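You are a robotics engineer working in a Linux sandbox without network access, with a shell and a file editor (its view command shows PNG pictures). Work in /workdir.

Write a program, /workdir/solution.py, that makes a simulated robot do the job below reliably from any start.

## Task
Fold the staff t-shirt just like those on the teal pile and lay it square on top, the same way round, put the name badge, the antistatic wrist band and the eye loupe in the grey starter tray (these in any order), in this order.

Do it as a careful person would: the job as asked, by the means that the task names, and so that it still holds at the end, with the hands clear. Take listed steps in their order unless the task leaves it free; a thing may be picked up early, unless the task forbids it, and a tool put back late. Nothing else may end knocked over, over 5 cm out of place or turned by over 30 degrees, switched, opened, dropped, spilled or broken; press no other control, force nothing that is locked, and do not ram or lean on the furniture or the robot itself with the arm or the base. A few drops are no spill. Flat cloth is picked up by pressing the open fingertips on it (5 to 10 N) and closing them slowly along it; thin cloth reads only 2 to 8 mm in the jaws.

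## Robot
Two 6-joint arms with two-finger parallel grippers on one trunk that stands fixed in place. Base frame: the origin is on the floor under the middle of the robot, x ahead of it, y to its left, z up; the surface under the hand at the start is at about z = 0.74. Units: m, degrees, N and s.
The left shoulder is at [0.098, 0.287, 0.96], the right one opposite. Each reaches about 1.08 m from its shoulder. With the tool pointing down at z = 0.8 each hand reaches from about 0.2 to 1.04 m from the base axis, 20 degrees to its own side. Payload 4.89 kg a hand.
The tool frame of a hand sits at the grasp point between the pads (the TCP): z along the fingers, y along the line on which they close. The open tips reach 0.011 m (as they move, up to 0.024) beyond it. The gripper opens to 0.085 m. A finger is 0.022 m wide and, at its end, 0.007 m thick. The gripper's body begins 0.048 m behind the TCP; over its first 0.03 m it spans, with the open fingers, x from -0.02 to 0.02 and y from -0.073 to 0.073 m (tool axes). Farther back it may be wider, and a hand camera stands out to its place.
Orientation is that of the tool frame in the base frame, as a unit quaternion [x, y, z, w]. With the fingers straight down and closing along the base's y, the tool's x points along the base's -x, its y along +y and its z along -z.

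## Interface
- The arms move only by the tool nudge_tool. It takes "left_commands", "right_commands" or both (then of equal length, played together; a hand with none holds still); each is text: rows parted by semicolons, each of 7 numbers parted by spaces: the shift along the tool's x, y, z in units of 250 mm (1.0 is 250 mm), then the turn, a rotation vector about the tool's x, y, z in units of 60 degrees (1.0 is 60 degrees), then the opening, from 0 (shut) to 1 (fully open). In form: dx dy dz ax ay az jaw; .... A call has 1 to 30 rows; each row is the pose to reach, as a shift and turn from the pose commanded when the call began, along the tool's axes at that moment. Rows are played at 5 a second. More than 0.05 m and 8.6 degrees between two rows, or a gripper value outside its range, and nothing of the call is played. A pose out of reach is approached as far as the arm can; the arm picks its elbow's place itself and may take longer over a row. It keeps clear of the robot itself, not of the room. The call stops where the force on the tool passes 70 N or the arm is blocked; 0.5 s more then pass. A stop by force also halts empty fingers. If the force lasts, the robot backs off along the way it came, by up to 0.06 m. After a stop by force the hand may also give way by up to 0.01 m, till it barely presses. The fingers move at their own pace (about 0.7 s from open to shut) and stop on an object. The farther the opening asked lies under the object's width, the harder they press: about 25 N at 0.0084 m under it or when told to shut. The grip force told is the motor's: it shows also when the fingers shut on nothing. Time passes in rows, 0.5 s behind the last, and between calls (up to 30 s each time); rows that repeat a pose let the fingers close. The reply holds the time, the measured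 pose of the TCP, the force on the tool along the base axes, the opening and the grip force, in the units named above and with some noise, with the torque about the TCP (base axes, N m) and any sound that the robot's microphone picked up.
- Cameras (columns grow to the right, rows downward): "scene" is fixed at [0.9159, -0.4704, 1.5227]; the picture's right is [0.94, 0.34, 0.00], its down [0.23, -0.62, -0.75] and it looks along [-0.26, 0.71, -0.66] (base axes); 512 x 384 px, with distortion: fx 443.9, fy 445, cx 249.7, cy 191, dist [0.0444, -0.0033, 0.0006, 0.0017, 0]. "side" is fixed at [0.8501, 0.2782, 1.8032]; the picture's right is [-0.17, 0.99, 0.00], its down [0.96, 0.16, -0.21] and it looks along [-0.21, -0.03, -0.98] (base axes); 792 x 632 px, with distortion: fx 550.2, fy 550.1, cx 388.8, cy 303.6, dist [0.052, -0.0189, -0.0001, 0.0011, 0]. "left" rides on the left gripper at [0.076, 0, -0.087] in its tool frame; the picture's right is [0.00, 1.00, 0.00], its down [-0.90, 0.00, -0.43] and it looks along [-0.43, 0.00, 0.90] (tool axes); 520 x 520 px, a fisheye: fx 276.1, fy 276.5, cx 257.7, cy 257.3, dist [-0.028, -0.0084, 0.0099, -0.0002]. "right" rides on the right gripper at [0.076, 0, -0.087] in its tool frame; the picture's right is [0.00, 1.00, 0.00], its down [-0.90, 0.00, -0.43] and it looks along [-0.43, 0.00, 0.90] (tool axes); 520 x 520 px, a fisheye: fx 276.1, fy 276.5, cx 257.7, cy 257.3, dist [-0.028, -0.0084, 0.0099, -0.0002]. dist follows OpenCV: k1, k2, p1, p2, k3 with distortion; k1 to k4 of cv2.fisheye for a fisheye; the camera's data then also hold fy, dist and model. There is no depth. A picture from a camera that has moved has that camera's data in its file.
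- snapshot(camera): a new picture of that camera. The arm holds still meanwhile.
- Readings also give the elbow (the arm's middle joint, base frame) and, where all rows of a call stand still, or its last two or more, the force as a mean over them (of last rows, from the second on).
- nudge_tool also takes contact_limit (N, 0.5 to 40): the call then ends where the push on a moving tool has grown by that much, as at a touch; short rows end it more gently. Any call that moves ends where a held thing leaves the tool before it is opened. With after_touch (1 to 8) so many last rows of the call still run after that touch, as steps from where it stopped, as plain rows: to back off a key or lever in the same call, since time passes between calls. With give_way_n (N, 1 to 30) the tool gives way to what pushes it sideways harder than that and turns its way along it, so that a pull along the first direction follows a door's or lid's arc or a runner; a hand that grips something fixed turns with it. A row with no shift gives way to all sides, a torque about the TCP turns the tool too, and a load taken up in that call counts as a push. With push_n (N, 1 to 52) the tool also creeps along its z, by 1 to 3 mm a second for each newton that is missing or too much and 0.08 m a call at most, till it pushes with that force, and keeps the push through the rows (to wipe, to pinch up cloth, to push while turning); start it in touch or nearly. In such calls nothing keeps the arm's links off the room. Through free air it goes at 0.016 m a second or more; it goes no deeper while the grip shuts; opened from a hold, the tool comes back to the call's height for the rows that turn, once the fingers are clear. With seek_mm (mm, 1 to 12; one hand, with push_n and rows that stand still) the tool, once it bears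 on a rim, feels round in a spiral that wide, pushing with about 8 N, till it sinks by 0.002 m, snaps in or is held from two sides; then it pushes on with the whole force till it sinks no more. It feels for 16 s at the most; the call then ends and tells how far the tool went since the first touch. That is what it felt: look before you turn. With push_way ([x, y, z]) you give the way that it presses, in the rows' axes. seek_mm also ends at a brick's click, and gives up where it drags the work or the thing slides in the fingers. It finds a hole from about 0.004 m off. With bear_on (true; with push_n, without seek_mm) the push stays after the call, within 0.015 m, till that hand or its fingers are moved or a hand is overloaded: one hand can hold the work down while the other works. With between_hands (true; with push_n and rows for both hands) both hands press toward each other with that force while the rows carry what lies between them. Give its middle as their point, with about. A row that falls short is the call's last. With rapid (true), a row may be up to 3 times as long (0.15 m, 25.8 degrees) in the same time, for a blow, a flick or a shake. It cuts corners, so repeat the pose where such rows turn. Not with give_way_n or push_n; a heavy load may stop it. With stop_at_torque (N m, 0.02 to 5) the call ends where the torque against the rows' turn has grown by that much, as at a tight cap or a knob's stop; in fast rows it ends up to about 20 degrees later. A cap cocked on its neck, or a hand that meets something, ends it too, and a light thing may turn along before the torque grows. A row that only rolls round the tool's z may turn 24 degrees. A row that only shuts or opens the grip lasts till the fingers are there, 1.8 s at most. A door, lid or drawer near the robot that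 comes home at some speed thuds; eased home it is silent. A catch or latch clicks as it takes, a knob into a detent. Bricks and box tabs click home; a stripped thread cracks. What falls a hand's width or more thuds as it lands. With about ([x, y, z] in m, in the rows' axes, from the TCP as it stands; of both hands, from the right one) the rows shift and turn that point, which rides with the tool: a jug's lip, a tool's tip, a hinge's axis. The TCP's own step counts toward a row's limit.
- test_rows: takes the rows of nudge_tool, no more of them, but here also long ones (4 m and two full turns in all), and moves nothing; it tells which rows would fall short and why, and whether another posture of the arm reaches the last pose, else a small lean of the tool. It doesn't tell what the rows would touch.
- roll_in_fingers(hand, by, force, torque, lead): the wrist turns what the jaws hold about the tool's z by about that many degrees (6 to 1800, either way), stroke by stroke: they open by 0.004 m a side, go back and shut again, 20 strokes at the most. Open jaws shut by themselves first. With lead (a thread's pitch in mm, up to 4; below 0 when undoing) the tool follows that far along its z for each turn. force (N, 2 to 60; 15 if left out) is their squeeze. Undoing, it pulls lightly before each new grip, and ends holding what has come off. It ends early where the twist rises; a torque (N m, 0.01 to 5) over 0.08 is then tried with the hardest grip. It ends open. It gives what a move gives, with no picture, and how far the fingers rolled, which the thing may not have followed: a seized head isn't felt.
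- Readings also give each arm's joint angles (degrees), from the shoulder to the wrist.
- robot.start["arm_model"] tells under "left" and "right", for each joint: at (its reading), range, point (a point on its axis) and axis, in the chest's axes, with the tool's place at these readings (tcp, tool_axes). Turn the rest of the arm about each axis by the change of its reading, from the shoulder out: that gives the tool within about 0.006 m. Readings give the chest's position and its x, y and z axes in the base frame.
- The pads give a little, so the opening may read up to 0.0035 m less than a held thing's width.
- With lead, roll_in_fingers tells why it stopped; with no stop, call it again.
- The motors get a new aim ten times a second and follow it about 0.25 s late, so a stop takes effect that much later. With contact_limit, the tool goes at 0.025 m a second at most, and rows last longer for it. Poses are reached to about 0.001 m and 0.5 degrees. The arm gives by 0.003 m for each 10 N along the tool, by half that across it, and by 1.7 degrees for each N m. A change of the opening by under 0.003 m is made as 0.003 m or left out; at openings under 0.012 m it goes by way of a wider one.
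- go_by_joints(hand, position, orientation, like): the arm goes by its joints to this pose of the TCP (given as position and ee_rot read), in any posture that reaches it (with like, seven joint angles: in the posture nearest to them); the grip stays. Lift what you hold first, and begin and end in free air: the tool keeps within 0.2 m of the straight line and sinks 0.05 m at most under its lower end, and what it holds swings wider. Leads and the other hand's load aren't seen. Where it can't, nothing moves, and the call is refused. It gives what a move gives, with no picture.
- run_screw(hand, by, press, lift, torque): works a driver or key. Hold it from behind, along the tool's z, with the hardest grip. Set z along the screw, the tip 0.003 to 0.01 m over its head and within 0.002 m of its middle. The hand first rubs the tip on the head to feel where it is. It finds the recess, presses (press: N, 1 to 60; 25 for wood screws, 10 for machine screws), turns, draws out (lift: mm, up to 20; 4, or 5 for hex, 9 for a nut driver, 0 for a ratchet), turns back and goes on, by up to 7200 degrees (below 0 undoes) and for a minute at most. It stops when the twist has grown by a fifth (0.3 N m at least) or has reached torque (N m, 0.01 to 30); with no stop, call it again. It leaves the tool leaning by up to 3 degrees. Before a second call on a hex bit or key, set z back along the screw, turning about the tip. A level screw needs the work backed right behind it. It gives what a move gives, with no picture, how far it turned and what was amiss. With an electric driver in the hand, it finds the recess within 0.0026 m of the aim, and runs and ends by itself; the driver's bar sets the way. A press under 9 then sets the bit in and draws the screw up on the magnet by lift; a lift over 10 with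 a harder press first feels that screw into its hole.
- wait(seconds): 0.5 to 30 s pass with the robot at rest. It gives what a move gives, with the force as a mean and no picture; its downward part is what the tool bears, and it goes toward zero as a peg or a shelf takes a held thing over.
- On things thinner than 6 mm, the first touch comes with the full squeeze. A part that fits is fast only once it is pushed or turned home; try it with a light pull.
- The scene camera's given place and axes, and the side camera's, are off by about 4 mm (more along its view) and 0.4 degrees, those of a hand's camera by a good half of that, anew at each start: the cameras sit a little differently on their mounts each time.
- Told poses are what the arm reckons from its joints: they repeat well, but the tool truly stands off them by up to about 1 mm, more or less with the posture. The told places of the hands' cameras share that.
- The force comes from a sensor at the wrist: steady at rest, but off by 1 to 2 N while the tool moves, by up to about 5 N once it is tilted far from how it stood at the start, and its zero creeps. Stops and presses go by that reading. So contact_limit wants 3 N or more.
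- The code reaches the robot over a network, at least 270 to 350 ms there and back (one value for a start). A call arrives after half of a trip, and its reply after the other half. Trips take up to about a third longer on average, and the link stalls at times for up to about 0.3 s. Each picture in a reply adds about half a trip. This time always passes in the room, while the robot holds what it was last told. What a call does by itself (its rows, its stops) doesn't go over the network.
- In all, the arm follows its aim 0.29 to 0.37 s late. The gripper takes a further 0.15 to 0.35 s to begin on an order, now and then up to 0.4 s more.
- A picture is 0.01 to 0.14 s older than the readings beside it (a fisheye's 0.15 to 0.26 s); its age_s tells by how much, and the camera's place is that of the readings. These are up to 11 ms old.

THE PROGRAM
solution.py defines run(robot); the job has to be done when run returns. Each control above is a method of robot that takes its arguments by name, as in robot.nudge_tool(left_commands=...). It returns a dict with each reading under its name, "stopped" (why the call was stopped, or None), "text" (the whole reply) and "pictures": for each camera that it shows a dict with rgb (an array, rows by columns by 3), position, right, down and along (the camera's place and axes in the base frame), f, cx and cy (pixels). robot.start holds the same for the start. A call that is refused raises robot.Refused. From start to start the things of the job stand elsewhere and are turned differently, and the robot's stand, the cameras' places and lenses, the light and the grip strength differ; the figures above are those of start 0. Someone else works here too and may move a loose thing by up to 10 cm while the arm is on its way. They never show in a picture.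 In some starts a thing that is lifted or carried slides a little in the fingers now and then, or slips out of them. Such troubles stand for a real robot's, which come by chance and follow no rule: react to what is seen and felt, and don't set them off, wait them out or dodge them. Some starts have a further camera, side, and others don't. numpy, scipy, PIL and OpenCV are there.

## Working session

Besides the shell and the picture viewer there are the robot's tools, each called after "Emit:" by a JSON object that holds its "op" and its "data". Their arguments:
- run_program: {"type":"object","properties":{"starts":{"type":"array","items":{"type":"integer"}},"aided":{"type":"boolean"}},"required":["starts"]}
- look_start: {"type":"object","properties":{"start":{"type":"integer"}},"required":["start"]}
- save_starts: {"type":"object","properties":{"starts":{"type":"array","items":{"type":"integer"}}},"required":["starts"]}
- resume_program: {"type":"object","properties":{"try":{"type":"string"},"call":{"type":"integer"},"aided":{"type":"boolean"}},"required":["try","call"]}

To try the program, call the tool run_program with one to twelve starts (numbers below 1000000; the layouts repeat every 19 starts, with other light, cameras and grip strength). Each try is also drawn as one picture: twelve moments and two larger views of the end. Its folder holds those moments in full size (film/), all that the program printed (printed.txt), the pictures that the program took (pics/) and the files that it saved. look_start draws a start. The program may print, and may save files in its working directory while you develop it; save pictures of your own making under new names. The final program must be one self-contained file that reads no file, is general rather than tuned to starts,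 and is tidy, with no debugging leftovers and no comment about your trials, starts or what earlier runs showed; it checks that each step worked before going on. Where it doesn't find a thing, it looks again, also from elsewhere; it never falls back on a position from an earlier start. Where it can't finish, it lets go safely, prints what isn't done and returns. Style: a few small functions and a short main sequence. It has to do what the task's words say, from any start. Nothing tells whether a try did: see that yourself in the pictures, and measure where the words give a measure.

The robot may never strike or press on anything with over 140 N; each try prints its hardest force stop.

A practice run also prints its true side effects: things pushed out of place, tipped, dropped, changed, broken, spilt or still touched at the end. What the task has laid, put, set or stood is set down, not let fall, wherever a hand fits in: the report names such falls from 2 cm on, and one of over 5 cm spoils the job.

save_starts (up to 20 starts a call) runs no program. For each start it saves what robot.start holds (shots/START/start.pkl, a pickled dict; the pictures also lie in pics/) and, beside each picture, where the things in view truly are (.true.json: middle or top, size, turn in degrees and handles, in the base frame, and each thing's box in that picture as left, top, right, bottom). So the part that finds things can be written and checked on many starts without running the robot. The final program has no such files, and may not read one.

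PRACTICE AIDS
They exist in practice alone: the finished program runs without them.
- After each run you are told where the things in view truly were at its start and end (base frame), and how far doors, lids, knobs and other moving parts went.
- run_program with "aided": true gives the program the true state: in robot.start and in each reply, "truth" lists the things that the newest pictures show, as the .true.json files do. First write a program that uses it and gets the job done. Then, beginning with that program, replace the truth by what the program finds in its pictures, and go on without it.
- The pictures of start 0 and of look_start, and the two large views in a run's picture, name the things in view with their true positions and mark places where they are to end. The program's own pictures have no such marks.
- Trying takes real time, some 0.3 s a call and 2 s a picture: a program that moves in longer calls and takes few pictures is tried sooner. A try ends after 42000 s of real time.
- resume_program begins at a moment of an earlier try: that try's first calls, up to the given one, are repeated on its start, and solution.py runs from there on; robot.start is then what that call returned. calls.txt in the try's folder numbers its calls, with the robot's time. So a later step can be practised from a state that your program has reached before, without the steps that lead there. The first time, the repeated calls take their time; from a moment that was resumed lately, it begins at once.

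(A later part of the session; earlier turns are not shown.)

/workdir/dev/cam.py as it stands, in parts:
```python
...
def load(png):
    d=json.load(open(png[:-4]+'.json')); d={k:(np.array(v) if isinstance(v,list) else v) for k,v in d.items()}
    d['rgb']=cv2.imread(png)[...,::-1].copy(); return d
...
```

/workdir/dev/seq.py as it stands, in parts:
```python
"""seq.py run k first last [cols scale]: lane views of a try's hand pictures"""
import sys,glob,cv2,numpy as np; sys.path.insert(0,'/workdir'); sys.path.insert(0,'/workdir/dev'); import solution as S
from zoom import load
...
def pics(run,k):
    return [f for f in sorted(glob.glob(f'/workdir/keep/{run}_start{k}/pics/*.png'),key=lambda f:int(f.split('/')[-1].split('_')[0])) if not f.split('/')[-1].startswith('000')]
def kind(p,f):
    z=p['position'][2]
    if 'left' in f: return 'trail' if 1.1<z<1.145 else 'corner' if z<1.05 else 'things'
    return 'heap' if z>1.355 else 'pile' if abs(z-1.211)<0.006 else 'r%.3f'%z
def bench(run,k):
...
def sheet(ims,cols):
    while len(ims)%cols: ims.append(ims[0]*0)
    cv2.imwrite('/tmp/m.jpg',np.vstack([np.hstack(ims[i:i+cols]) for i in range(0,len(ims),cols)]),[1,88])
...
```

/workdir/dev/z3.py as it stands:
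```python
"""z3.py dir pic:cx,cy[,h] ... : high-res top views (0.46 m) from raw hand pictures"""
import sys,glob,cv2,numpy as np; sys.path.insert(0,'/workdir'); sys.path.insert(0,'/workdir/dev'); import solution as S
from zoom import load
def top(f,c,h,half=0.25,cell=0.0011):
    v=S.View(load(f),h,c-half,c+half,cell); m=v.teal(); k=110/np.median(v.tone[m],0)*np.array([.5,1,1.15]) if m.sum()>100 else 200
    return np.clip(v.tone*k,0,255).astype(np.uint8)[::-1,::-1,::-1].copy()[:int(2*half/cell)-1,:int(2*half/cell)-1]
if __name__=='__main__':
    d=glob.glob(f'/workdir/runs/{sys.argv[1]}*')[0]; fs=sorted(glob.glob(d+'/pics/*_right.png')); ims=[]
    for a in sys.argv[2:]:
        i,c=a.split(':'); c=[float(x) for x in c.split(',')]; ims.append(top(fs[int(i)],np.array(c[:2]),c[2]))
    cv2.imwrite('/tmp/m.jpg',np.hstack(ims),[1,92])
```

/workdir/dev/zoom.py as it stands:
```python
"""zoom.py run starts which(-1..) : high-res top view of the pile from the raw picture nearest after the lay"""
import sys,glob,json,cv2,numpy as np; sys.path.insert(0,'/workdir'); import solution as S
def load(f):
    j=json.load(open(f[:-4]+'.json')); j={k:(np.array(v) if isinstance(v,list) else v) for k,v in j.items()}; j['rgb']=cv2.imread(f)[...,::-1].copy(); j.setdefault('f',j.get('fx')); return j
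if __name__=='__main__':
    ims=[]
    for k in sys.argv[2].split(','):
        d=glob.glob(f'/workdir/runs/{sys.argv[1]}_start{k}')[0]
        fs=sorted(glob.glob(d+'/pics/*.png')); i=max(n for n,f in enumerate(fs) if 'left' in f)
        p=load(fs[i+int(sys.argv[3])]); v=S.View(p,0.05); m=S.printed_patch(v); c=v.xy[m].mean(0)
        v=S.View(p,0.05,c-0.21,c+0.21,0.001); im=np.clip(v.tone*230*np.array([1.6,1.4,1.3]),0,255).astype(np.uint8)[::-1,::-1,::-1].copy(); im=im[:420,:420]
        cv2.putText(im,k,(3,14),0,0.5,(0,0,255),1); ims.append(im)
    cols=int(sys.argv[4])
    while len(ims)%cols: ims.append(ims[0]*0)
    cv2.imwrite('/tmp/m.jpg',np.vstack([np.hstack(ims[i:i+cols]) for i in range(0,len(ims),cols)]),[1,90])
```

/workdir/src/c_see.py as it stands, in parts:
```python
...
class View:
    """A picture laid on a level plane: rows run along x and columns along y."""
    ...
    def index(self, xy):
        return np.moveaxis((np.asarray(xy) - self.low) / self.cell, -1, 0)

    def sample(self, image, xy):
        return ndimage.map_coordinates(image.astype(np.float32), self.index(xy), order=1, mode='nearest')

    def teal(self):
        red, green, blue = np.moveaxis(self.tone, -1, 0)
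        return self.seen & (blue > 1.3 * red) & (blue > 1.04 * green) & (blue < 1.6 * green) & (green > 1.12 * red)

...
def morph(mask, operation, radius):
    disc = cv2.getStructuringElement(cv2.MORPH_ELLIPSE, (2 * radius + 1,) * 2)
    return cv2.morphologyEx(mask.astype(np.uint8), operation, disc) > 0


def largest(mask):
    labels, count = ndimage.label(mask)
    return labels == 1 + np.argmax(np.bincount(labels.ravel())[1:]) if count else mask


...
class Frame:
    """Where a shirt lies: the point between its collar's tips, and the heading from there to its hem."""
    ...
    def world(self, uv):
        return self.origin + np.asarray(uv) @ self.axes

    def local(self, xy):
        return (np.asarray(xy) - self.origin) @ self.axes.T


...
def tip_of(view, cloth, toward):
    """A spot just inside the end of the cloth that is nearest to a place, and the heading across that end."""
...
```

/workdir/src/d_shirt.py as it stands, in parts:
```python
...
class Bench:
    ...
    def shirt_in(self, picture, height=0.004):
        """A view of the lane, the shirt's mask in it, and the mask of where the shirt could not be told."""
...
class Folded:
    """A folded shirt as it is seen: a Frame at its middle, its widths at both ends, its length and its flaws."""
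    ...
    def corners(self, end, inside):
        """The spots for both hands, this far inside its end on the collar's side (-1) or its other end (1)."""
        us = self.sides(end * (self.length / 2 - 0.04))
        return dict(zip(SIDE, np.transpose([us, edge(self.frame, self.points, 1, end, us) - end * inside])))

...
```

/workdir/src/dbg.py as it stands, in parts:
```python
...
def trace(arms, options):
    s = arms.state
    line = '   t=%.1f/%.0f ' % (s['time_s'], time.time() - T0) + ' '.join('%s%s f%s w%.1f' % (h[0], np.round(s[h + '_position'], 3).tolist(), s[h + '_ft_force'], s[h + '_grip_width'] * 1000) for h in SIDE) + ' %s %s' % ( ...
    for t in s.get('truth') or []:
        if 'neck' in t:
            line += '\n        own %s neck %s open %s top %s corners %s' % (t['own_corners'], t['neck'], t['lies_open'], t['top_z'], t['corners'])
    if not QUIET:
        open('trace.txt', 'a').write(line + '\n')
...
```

View /tmp/n.jpg

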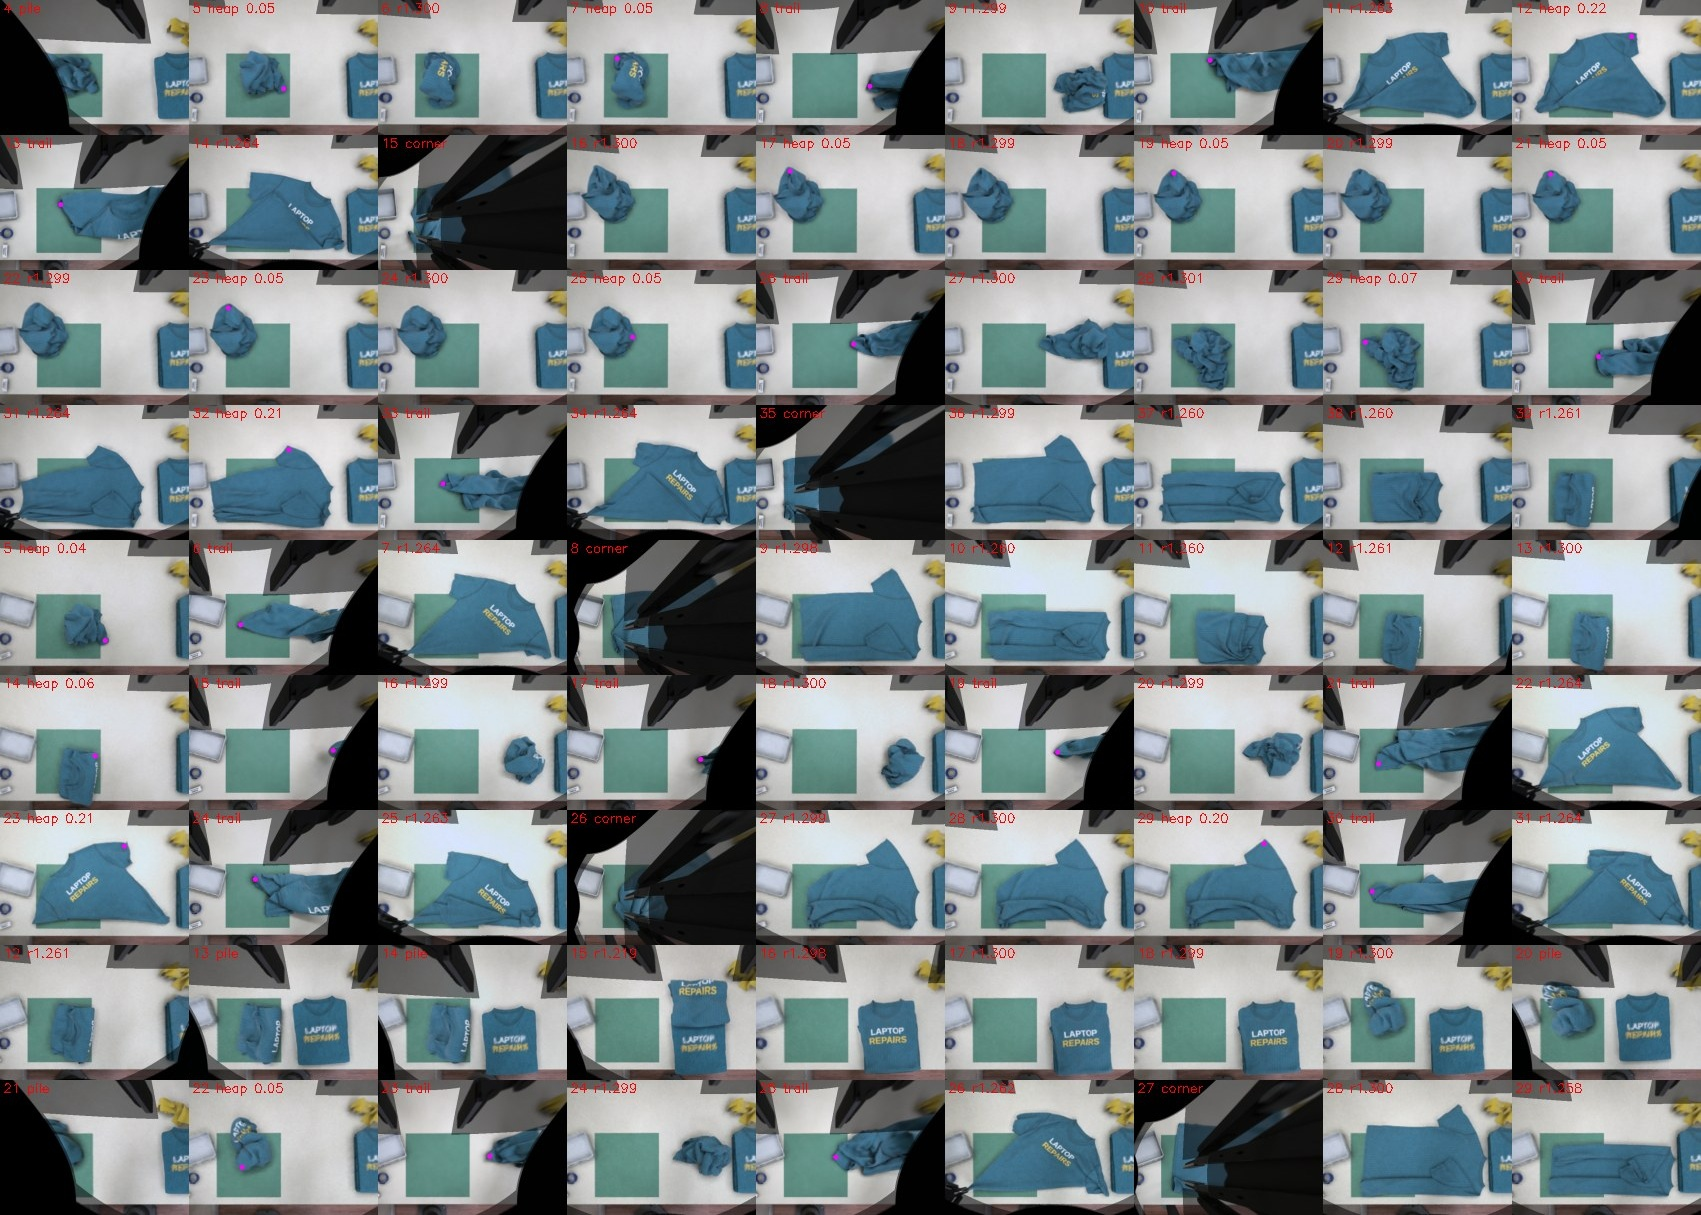

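```bash
cd /workdir; cat > dev/tr.py <<'EOF'
import sys; sys.path.insert(0,'/workdir/dev')
from seq import *
ims=[]
for a in sys.argv[2:]:
    k,I=a.split(':'); k=int(k); b=bench(sys.argv[1],k); F=pics(sys.argv[1],k)
    for i in map(int,I.split(',')):
        p=load(F[i]); view,cloth,_=b.shirt_in(p); spot=S.tip_of(view,cloth,(.7,9))[0]; x=min(b.front+.25,.74)
        v=S.View(p,0.01,(x-.16,-.33),(x+.16,.17),0.0012); im=np.clip(v.tone*330,0,255).astype(np.uint8)[...,::-1].copy()
        cv2.circle(im,tuple(int(q) for q in v.index(spot)[::-1]),4,(255,0,255),-1); im=im[::-1,::-1][:265,:415].copy(); cv2.putText(im,f'{k}:{i}',(3,14),0,.5,(0,0,255),1); ims.append(im)
sheet(ims,4)
EOF
python3 dev/tr.py 051 662:13,33 658:23,17,11 646:24,30,6 654:44,50,57,68,71 663:25,6 650:6
```

```text
(no output)
```

View /tmp/m.jpg

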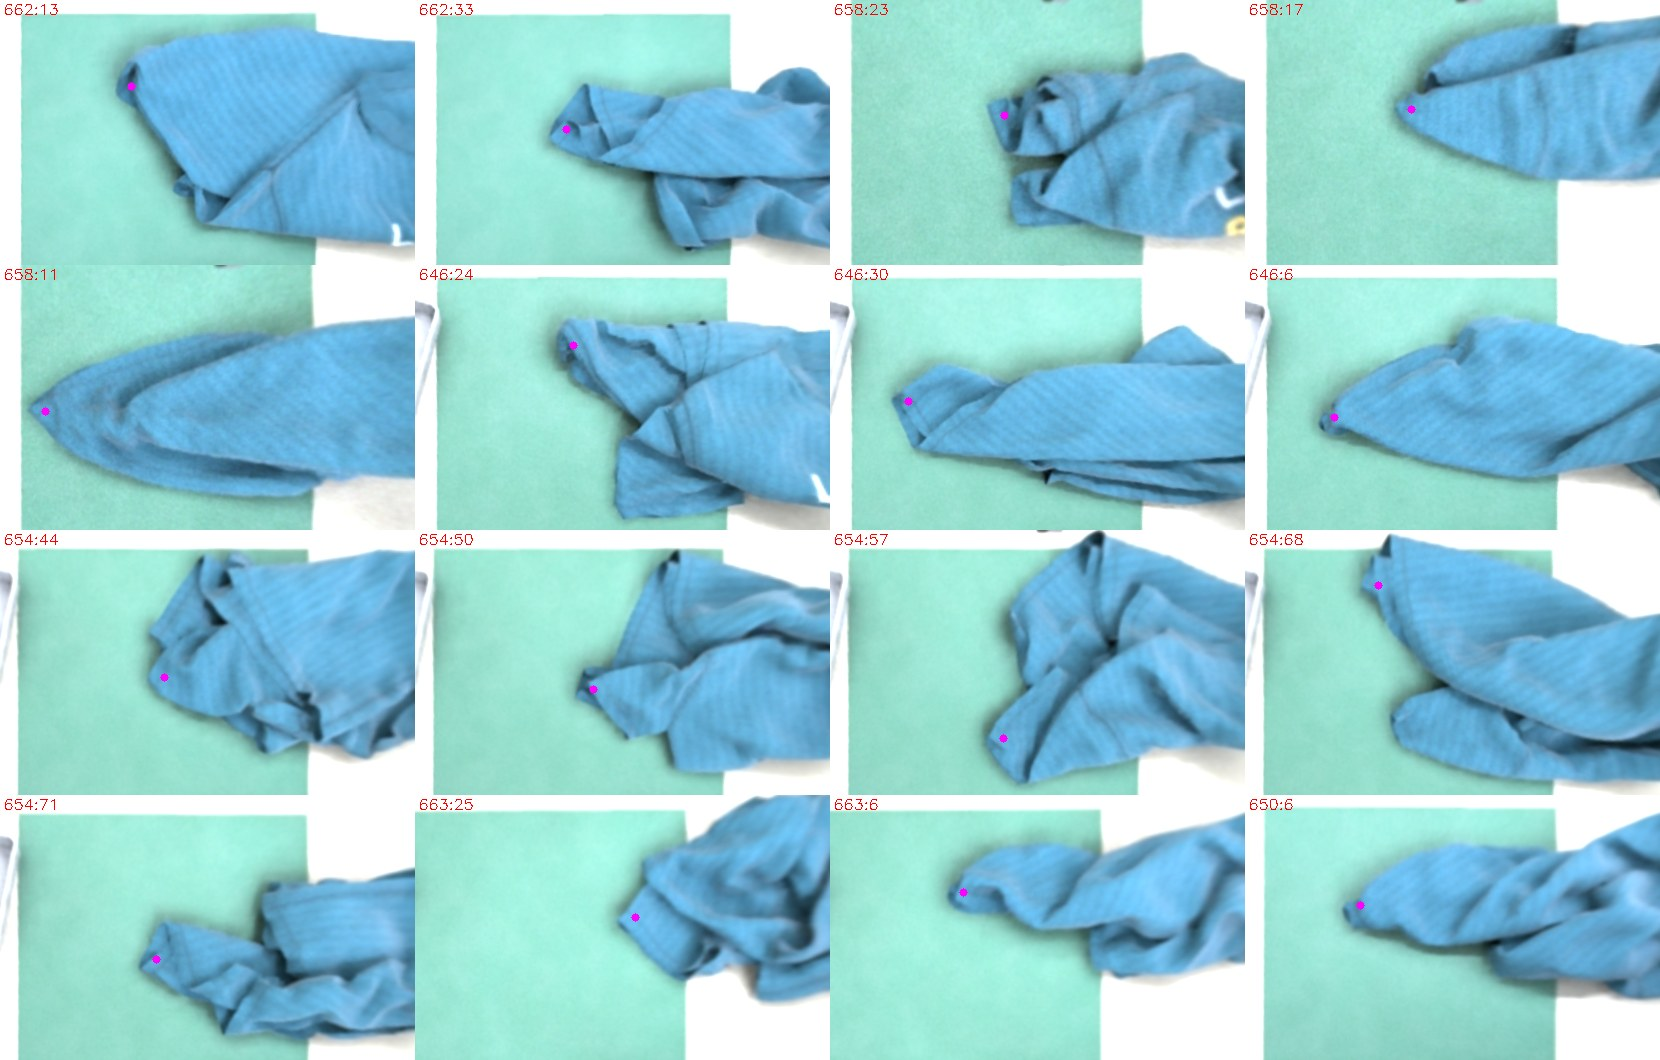

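```bash
cd /workdir; cat > dev/hg.py <<'EOF'
import glob,sys,numpy as np
for d in sorted(glob.glob(f'/workdir/runs/{sys.argv[1]}_start*')):
    L=open(d+'/trace.txt').read().split('\n'); T=[]
    for l in L:
        if l.startswith('   t='): T.append([np.array(eval(l.split(' r')[1].split(' f')[0])),None,l])
        elif l.startswith('        own'): T[-1][1]=np.array(eval(l.split('own ')[1].split(' neck')[0]))
    for i,(r,own,l) in enumerate(T[:-1]):
        if r[2]>1.5 and own is not None and T[i+1][1] is not None and abs(T[i+1][0][1]+0.42)<0.02:
            f=lambda o:' '.join('%s(%.2f,%.2f,%.2f)'%(n,p[0]-r[0],p[1],p[2]-.74) for n,p in zip(('H0','H1','C0','C1'),o))
            print(d[-3:],l.split()[0][2:7],'hang',f(own),'| trail',f(T[i+1][1]))
EOF
python3 dev/hg.py 049
```

```text
627 58.2/ hang H0(0.05,0.07,0.07) H1(0.00,-0.01,0.30) C0(0.02,0.04,0.77) C1(0.01,-0.04,0.18) | trail H0(0.07,0.03,0.01) H1(0.00,-0.27,0.01) C0(0.01,-0.42,0.37) C1(0.01,-0.22,0.00)
628 58.6/ hang H0(0.03,0.07,0.05) H1(0.02,-0.02,0.27) C0(0.01,0.03,0.78) C1(0.01,-0.03,0.16) | trail H0(0.02,0.05,0.02) H1(0.02,-0.24,0.01) C0(0.01,-0.42,0.38) C1(0.02,-0.16,0.00)
630 49.2/ hang H0(-0.01,0.07,0.06) H1(0.06,-0.01,0.28) C0(0.02,0.03,0.78) C1(0.04,-0.04,0.15) | trail H0(-0.04,0.04,0.01) H1(0.03,-0.24,0.01) C0(0.02,-0.42,0.37) C1(0.03,-0.18,0.00)
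631 58.3/ hang H0(0.11,0.06,0.06) H1(0.01,-0.02,0.28) C0(0.02,0.04,0.78) C1(0.06,-0.04,0.14) | trail H0(0.04,0.05,0.02) H1(0.06,-0.24,0.00) C0(0.02,-0.42,0.37) C1(0.11,-0.12,0.00)
632 56.2/ hang H0(0.04,0.10,0.04) H1(0.05,-0.02,0.26) C0(0.01,0.02,0.79) C1(0.06,-0.08,0.12) | trail H0(0.04,0.07,0.00) H1(0.05,-0.25,0.02) C0(0.01,-0.42,0.38) C1(0.06,-0.19,0.00)
633 57.4/ hang H0(0.05,0.08,0.07) H1(0.03,0.01,0.29) C0(0.02,0.03,0.78) C1(-0.01,-0.01,0.17) | trail H0(0.10,0.03,0.00) H1(0.04,-0.23,0.03) C0(0.01,-0.42,0.38) C1(-0.02,-0.19,0.01)
635 84.0/ hang H0(0.02,0.07,0.24) H1(0.11,0.04,0.26) C0(-0.04,0.07,0.46) C1(0.07,0.03,0.46) | trail H0(0.04,-0.15,0.02) H1(0.10,-0.19,0.00) C0(-0.05,-0.31,0.09) C1(0.07,-0.35,0.07)
635 152.8 hang H0(-0.01,0.05,0.27) H1(0.03,0.10,0.25) C0(0.03,-0.02,0.52) C1(0.14,0.01,0.54) | trail H0(-0.01,-0.21,0.02) H1(0.06,-0.16,0.01) C0(0.01,-0.44,0.09) C1(0.13,-0.47,0.11)
635 220.8 hang H0(0.03,0.02,0.27) H1(-0.04,0.09,0.25) C0(0.01,-0.02,0.54) C1(0.14,0.02,0.56) | trail H0(0.01,-0.21,0.01) H1(-0.05,-0.19,0.00) C0(-0.02,-0.44,0.12) C1(0.12,-0.45,0.12)
635 290.8 hang H0(-0.00,0.04,0.20) H1(0.04,-0.05,0.20) C0(0.10,-0.05,0.54) C1(0.10,0.09,0.50) | trail H0(-0.04,-0.15,0.00) H1(0.01,-0.21,0.00) C0(0.04,-0.49,0.10) C1(0.09,-0.35,0.07)
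635 360.3 hang H0(0.03,0.08,0.52) H1(0.02,0.07,0.60) C0(-0.03,-0.04,0.17) C1(-0.03,0.06,0.11) | trail H0(0.01,-0.35,0.12) H1(-0.00,-0.37,0.20) C0(0.00,-0.20,0.00) C1(-0.06,-0.07,0.00)
635 426.1 hang H0(0.07,0.01,0.01) H1(0.03,0.02,0.23) C0(0.02,0.04,0.80) C1(-0.03,-0.01,0.09) | trail H0(0.06,-0.01,0.00) H1(0.01,-0.16,0.03) C0(0.03,-0.42,0.38) C1(-0.07,-0.09,0.00)
636 83.8/ hang H0(0.03,0.03,0.08) H1(0.15,0.02,0.20) C0(0.00,0.09,0.66) C1(-0.05,0.07,0.32) | trail H0(0.03,-0.05,0.02) H1(0.10,-0.20,0.00) C0(0.03,-0.35,0.24) C1(-0.05,-0.23,0.00)
636 158.8 hang H0(-0.01,0.03,0.07) H1(0.07,0.08,0.21) C0(0.08,-0.02,0.66) C1(0.01,-0.03,0.34) | trail H0(-0.02,0.00,0.00) H1(0.08,-0.12,0.01) C0(0.05,-0.49,0.24) C1(0.00,-0.36,0.00)
636 231.7 hang H0(0.06,0.10,0.34) H1(0.02,0.03,0.80) C0(-0.04,-0.03,0.23) C1(0.03,0.07,0.01) | trail H0(-0.09,-0.32,0.00) H1(0.03,-0.42,0.39) C0(0.02,-0.24,0.00) C1(-0.02,0.08,0.00)
636 297.1 hang H0(0.02,0.03,0.01) H1(0.08,0.11,0.26) C0(0.02,0.04,0.79) C1(-0.06,0.05,0.09) | trail H0(0.01,-0.01,0.00) H1(0.06,-0.16,0.03) C0(0.02,-0.41,0.38) C1(-0.03,-0.09,0.00)
639 49.7/ hang H0(0.02,0.08,0.05) H1(0.02,-0.02,0.27) C0(0.01,0.03,0.78) C1(0.01,-0.03,0.15) | trail H0(0.01,0.05,0.01) H1(0.01,-0.24,0.02) C0(0.01,-0.42,0.38) C1(0.02,-0.16,0.00)
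642 61.1/ hang H0(-0.00,0.08,0.07) H1(0.05,0.01,0.28) C0(0.01,0.04,0.78) C1(0.04,-0.01,0.16) | trail H0(-0.01,0.03,0.01) H1(0.04,-0.25,0.01) C0(0.01,-0.41,0.37) C1(0.02,-0.15,0.00)
644 57.5/ hang H0(0.03,0.09,0.06) H1(0.05,-0.03,0.28) C0(0.02,0.03,0.78) C1(0.03,-0.04,0.15) | trail H0(-0.01,0.06,0.02) H1(0.03,-0.26,0.01) C0(0.01,-0.42,0.37) C1(0.03,-0.17,0.00)
645 58.3/ hang H0(0.03,0.14,0.05) H1(0.05,-0.01,0.27) C0(0.02,0.03,0.78) C1(0.05,-0.06,0.13) | trail H0(0.06,0.07,0.00) H1(0.05,-0.23,0.01) C0(0.01,-0.42,0.37) C1(0.09,-0.12,0.00)
```

```bash
cd /workdir; cat > dev/q.py <<'EOF'
"""q.py run: the laid shirt in the true frame of the pile's top shirt"""
import sys; sys.path.insert(0,'/workdir/dev')
from seq import *
from ends import END
ims=[]
for k,(x,y,t) in END[sys.argv[1]].items():
    p=load([f for f in pics(sys.argv[1],k) if 'right' in f][-1]); fr=S.Frame((x,y),t+270)
    v=S.View(p,0.044,(x-.24,y-.24),(x+.24,y+.24),0.001); m=S.largest(S.ndimage.binary_fill_holes(S.morph(v.teal(),cv2.MORPH_CLOSE,3))); L=fr.local(v.xy[m])
    g=fr.world(np.stack(np.meshgrid(np.arange(.18,-.18,-.001),np.arange(-.225,.215,.001)),-1))
    im=np.dstack([v.sample(v.tone[...,c],g) for c in (2,1,0)]); im=np.clip(im*110/np.median(v.tone[m],0)[::-1]*(1.25,1.1,.6),0,255).astype(np.uint8)[:440,:360].copy()
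    side=lambda s,a,b:s*np.percentile(s*L[(L[:,1]>a)&(L[:,1]<b),0],99.7)
    print(k,'far %.3f near %.3f'%(L[:,1].min(),L[:,1].max()),'left',*['%.3f'%side(1,a,a+.06) for a in (-.16,-.1,-.03,.1)],'right',*['%.3f'%side(-1,a,a+.06) for a in (-.16,-.1,-.03,.1)])
    for a in range(0,440,8):
        for u in (-143,143): im[a,180+u]=(0,0,255)
    for a in range(0,360,8):
        for w in (-186,186): im[225+w,a]=(0,0,255)
    cv2.putText(im,str(k),(3,14),0,.5,(0,0,255),1); ims.append(im)
sheet(ims,5 if len(ims)<11 else 4)
EOF
cat > dev/ends.py <<'EOF'
END={'051':{646:(.664,-.629,-90),648:(.448,-.593,-88),650:(.53,-.629,-88),651:(.707,-.63,-88),655:(.658,-.631,-88),659:(.445,-.613,-90),661:(.443,-.601,-89),662:(.669,-.621,-87),663:(.672,-.557,-87),664:(.598,-.532,-86)}}
EOF
python3 dev/q.py 051; python3 - <<'EOF'
import json,glob
for f in sorted(glob.glob('/workdir/shots/*/pics/*.true.json'))[:60]:
    for t in json.load(open(f))['things']:
        if 'folded' in t['name']: print(f[15:],{k:v for k,v in t.items() if k!='box'})
EOF
```

```text
646 far -0.188 near 0.183 left 0.138 0.142 0.138 0.131 right -0.134 -0.139 -0.143 -0.149
648 far -0.186 near 0.189 left 0.149 0.153 0.151 0.149 right -0.141 -0.141 -0.143 -0.149
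650 far -0.203 near 0.180 left 0.163 0.162 0.158 0.142 right -0.133 -0.134 -0.136 -0.143
651 far -0.179 near 0.194 left 0.133 0.134 0.131 0.127 right -0.148 -0.153 -0.158 -0.162
655 far -0.197 near 0.189 left 0.145 0.148 0.150 0.150 right -0.137 -0.140 -0.140 -0.143
659 far -0.186 near 0.192 left 0.152 0.154 0.155 0.149 right -0.132 -0.146 -0.146 -0.137
661 far -0.188 near 0.190 left 0.137 0.141 0.141 0.135 right -0.145 -0.148 -0.151 -0.154
662 far -0.187 near 0.176 left 0.147 0.145 0.137 0.129 right -0.141 -0.147 -0.145 -0.149
663 far -0.184 near 0.194 left 0.133 0.136 0.134 0.127 right -0.158 -0.157 -0.155 -0.149
664 far -0.185 near 0.182 left 0.154 0.156 0.162 0.159 right -0.134 -0.134 -0.136 -0.137
```

View /tmp/m.jpg

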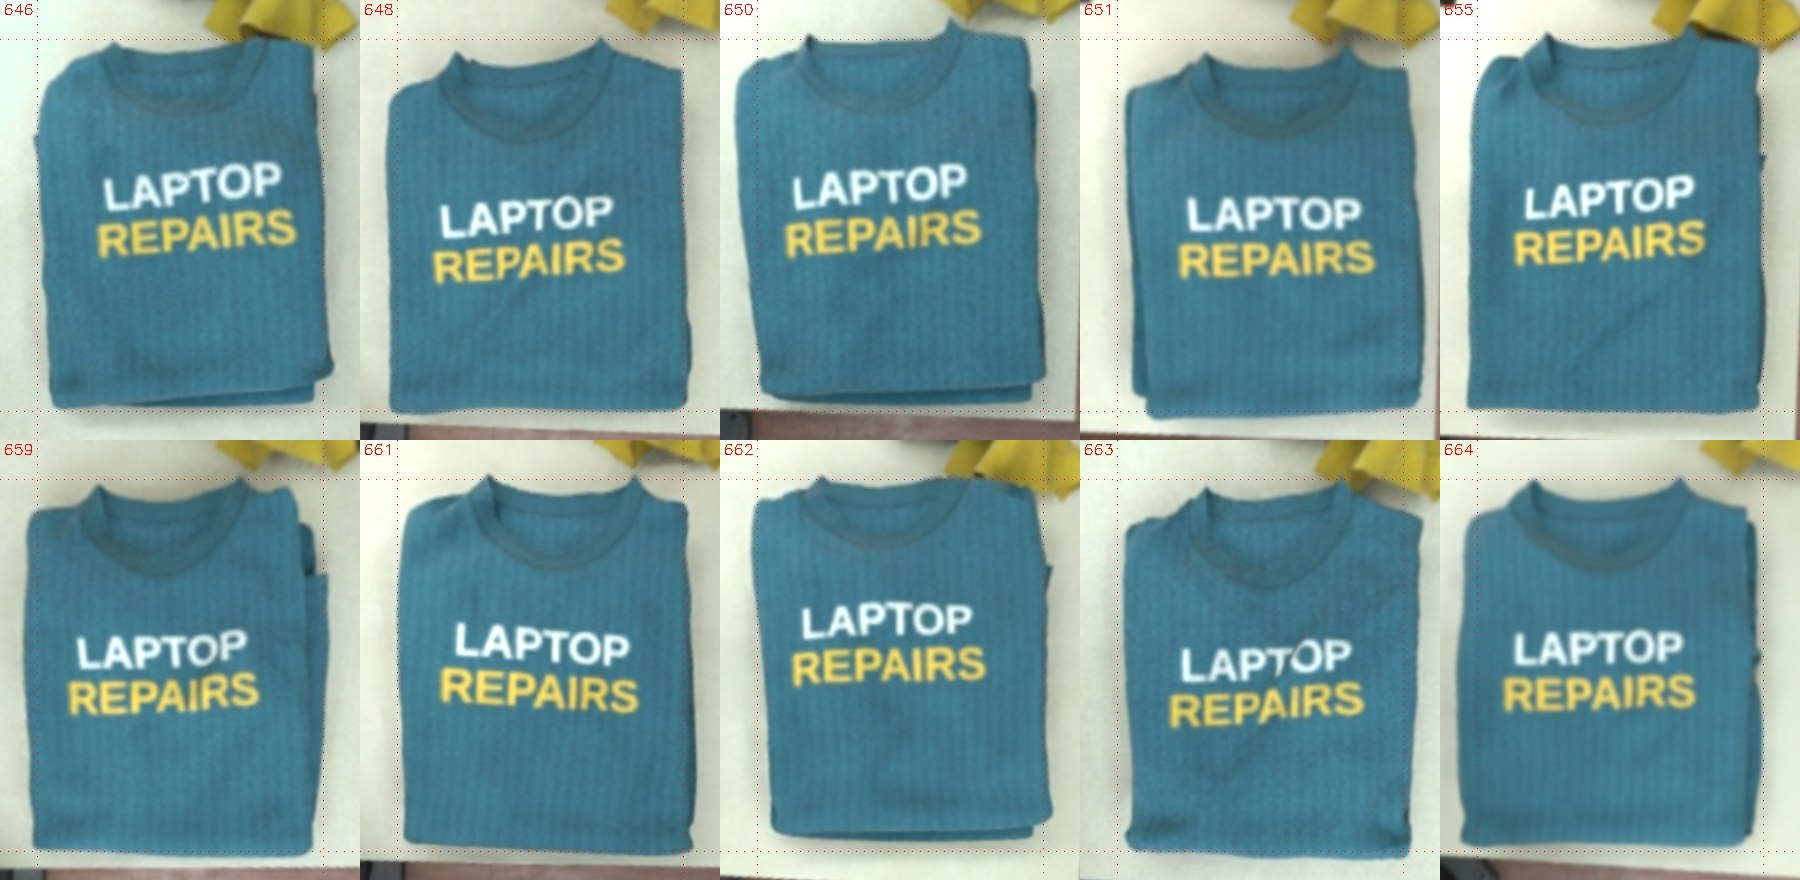

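```bash
cd /workdir; cat > dev/st.py <<'EOF'
"""st.py run k:i,j,... : close views with the Folded measures"""
import sys; sys.path.insert(0,'/workdir/dev')
from seq import *
from z3 import top
ims=[]
for a in sys.argv[2:]:
    k,I=a.split(':'); k=int(k); b=bench(sys.argv[1],k); F=pics(sys.argv[1],k)
    for i in map(int,I.split(',')):
        p=load(F[i]); view,cloth,_=b.shirt_in(p,0.01); c=view.xy[cloth].mean(0)
        try:
            f=S.Folded(view,cloth,S.Frame(c,88)); print(k,i,round(f.frame.down),f.widths.round(3),round(f.length,3),round(f.skew,3),round(f.sticking,3))
        except S.Trouble as t: print(k,i,t)
        half=max(0.25,np.ptp(view.xy[cloth],axis=0).max()/2+.04); im=cv2.resize(top(F[i],c,0.02,half,half/200),(398,398)); cv2.putText(im,f'{k}:{i}',(3,14),0,.5,(0,0,255),1); ims.append(im)
sheet(ims,4)
EOF
python3 dev/st.py 051 646:9,10,11,12 654:72,74,75,76 663:10,11,15,16
```

```text
646 9 95 [0.437 0.347] 0.646 -0.009 0.094
646 10 89 [0.263 0.277] 0.653 0.017 0.019
646 11 88 [0.275 0.297] 0.382 0.023 0.009
646 12 73 [0.3   0.269] 0.214 0.038 0.014
654 72 100 [0.417 0.152] 0.703 -0.108 0.113
654 74 96 [0.449 0.328] 0.663 -0.037 0.078
654 75 89 [0.274 0.287] 0.666 -0.018 0.012
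654 76 86 [0.275 0.3  ] 0.428 -0.013 0.013
663 10 87 [0.268 0.28 ] 0.664 0.01 0.023
663 11 86 [0.281 0.285] 0.395 0.005 0.007
663 15 91 [0.507 0.516] 0.307 0.018 0.017
663 16 95 [0.394 0.378] 0.31 0.016 0.014
```

View /tmp/m.jpg

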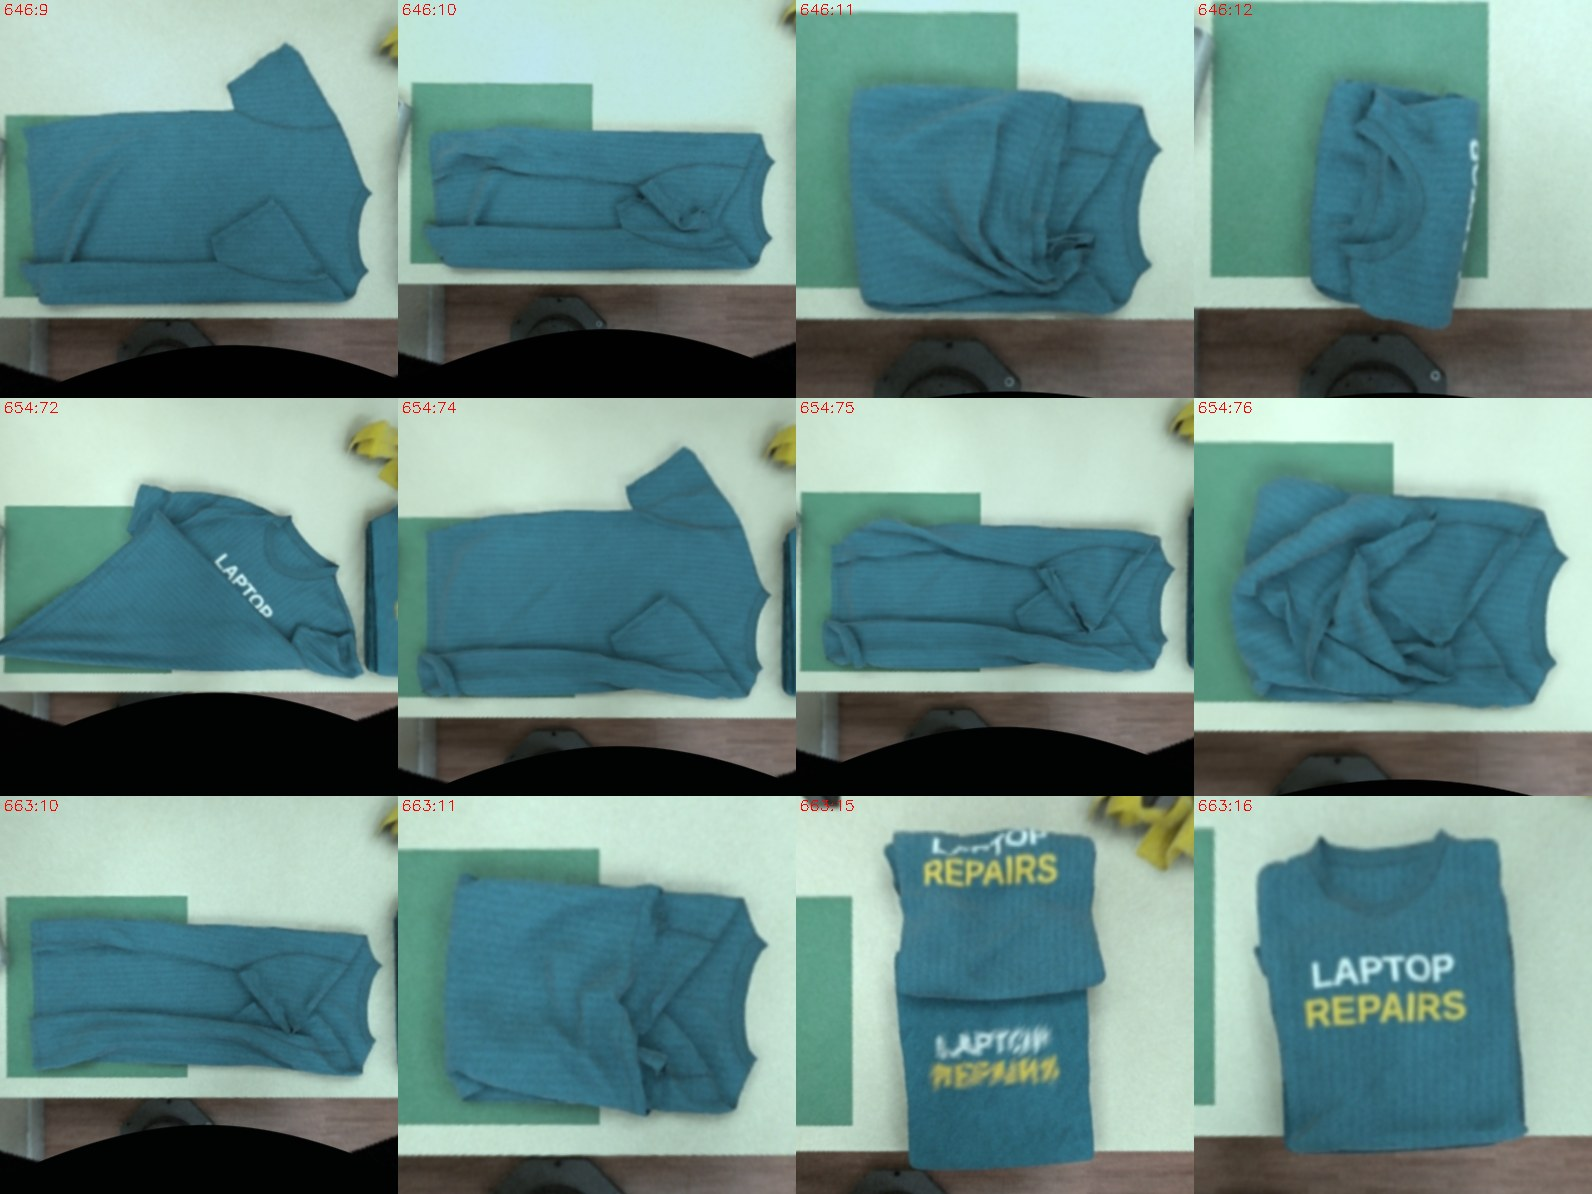

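```bash
cd /workdir; cat > dev/tab.py <<'EOF'
import sys; sys.path.insert(0,'/workdir/dev')
from seq import *
from z3 import top
run=sys.argv[1]; ims=[]
for d in sorted(glob.glob(f'/workdir/keep/{run}_start*')):
    k=int(d[-3:]); b=bench(run,k); F=pics(run,k); K=[kind(load(f),f) for f in F]
    for i in [i for i,t in enumerate(K) if t=='corner' and i+3<len(K) and K[i+1][:4] in('r1.2','r1.3') and K[i+2][:4]=='r1.2' and float(K[i+2][1:])<1.27]:
        out=f'{k}:{i} left {b.left:.3f}'
        for j in (2,3,4):
            if K[i+j][0]!='r' or float(K[i+j][1:])>1.27: break
            view,cloth,_=b.shirt_in(load(F[i+j]),0.01); c=view.xy[cloth].mean(0); f=S.Folded(view,cloth,S.Frame(c,88))
            out+=' | %d %s %.3f sk %.3f out %.3f'%(f.frame.down,f.widths.round(3),f.length,f.skew,f.sticking)
            if j==2:
                P=[f.frame.world(s) for s in f.corners(1,0.014).values()]; out+=' in %.3f %.3f'%tuple(p[1]-b.left+.028 for p in P)
                c=np.mean(P,0); im=top(F[i+j],c,0.006,0.17,0.001)[:338,110:260].copy()
                for p in P: cv2.circle(im,(int(60-(min(p[1],b.left-.028)-c[1])*1000),int(170-(p[0]-c[0])*1000)),3,(255,0,255),-1)
                cv2.putText(im,f'{k}:{i}',(3,14),0,.5,(0,0,255),1)
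            if j==3: ims.append(np.hstack([im,top(F[i+j],c,0.015,0.255,0.0015)[:338,25:315]]))
        print(out)
sheet(ims,4)
EOF
python3 dev/tab.py 051
```

```text
646:8 left 0.123 | 89 [0.263 0.277] 0.653 sk 0.017 out 0.019 in -0.016 -0.002 | 87 [0.275 0.297] 0.382 sk 0.023 out 0.009 | 72 [0.3   0.269] 0.214 sk 0.038 out 0.014
646:32 left 0.123 | 90 [0.264 0.261] 0.685 sk -0.012 out 0.014 in -0.000 -0.012 | 89 [0.259 0.277] 0.397 sk -0.002 out 0.008 | 85 [0.269 0.272] 0.225 sk -0.001 out 0.011
648:8 left 0.191 | 89 [0.281 0.267] 0.666 sk -0.005 out 0.012 in -0.013 -0.020 | 87 [0.277 0.295] 0.383 sk 0.004 out 0.014 | 78 [0.293 0.293] 0.209 sk 0.005 out 0.010
650:8 left 0.227 | 90 [0.275 0.272] 0.666 sk -0.001 out 0.011 in -0.011 -0.013 | 89 [0.284 0.284] 0.387 sk 0.004 out 0.008 | 82 [0.295 0.271] 0.221 sk 0.015 out 0.015
651:8 left 0.233 | 89 [0.262 0.261] 0.664 sk -0.001 out 0.013 in -0.008 -0.012 | 82 [0.262 0.288] 0.379 sk 0.001 out 0.008 | 69 [0.279 0.275] 0.218 sk 0.015 out 0.014
654:73 left 0.130 | 88 [0.274 0.287] 0.666 sk -0.018 out 0.012 in -0.018 -0.036 | 86 [0.275 0.3  ] 0.428 sk -0.013 out 0.013
655:8 left 0.192 | 89 [0.274 0.265] 0.669 sk -0.005 out 0.012 in -0.017 -0.025 | 88 [0.271 0.287] 0.392 sk 0.006 out 0.008 | 87 [0.289 0.28 ] 0.237 sk 0.008 out 0.009
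659:8 left 0.227 | 90 [0.265 0.271] 0.655 sk 0.008 out 0.014 in -0.001 -0.001 | 89 [0.278 0.282] 0.389 sk 0.004 out 0.008 | 85 [0.288 0.275] 0.209 sk 0.013 out 0.013
661:8 left 0.119 | 89 [0.265 0.277] 0.672 sk 0.016 out 0.010 in -0.001 0.013 | 89 [0.264 0.295] 0.390 sk 0.015 out 0.009 | 80 [0.296 0.282] 0.212 sk 0.015 out 0.008
662:35 left 0.227 | 90 [0.264 0.277] 0.663 sk -0.002 out 0.017 in -0.027 -0.027 | 90 [0.272 0.272] 0.383 sk 0.007 out 0.006 | 80 [0.296 0.266] 0.217 sk 0.018 out 0.013
663:8 left 0.168 | 87 [0.268 0.28 ] 0.664 sk 0.010 out 0.023 in -0.014 -0.014 | 86 [0.281 0.285] 0.395 sk 0.005 out 0.007 | 74 [0.308 0.269] 0.234 sk 0.019 out 0.017
663:27 left 0.168 | 88 [0.274 0.268] 0.671 sk -0.010 out 0.010 in -0.018 -0.033 | 86 [0.275 0.288] 0.392 sk 0.003 out 0.008 | 77 [0.293 0.281] 0.220 sk 0.010 out 0.009
664:8 left 0.237 | 90 [0.278 0.278] 0.666 sk -0.000 out 0.010 in -0.017 -0.017 | 88 [0.281 0.3  ] 0.388 sk 0.020 out 0.008 | 86 [0.293 0.29 ] 0.221 sk 0.022 out 0.012
```

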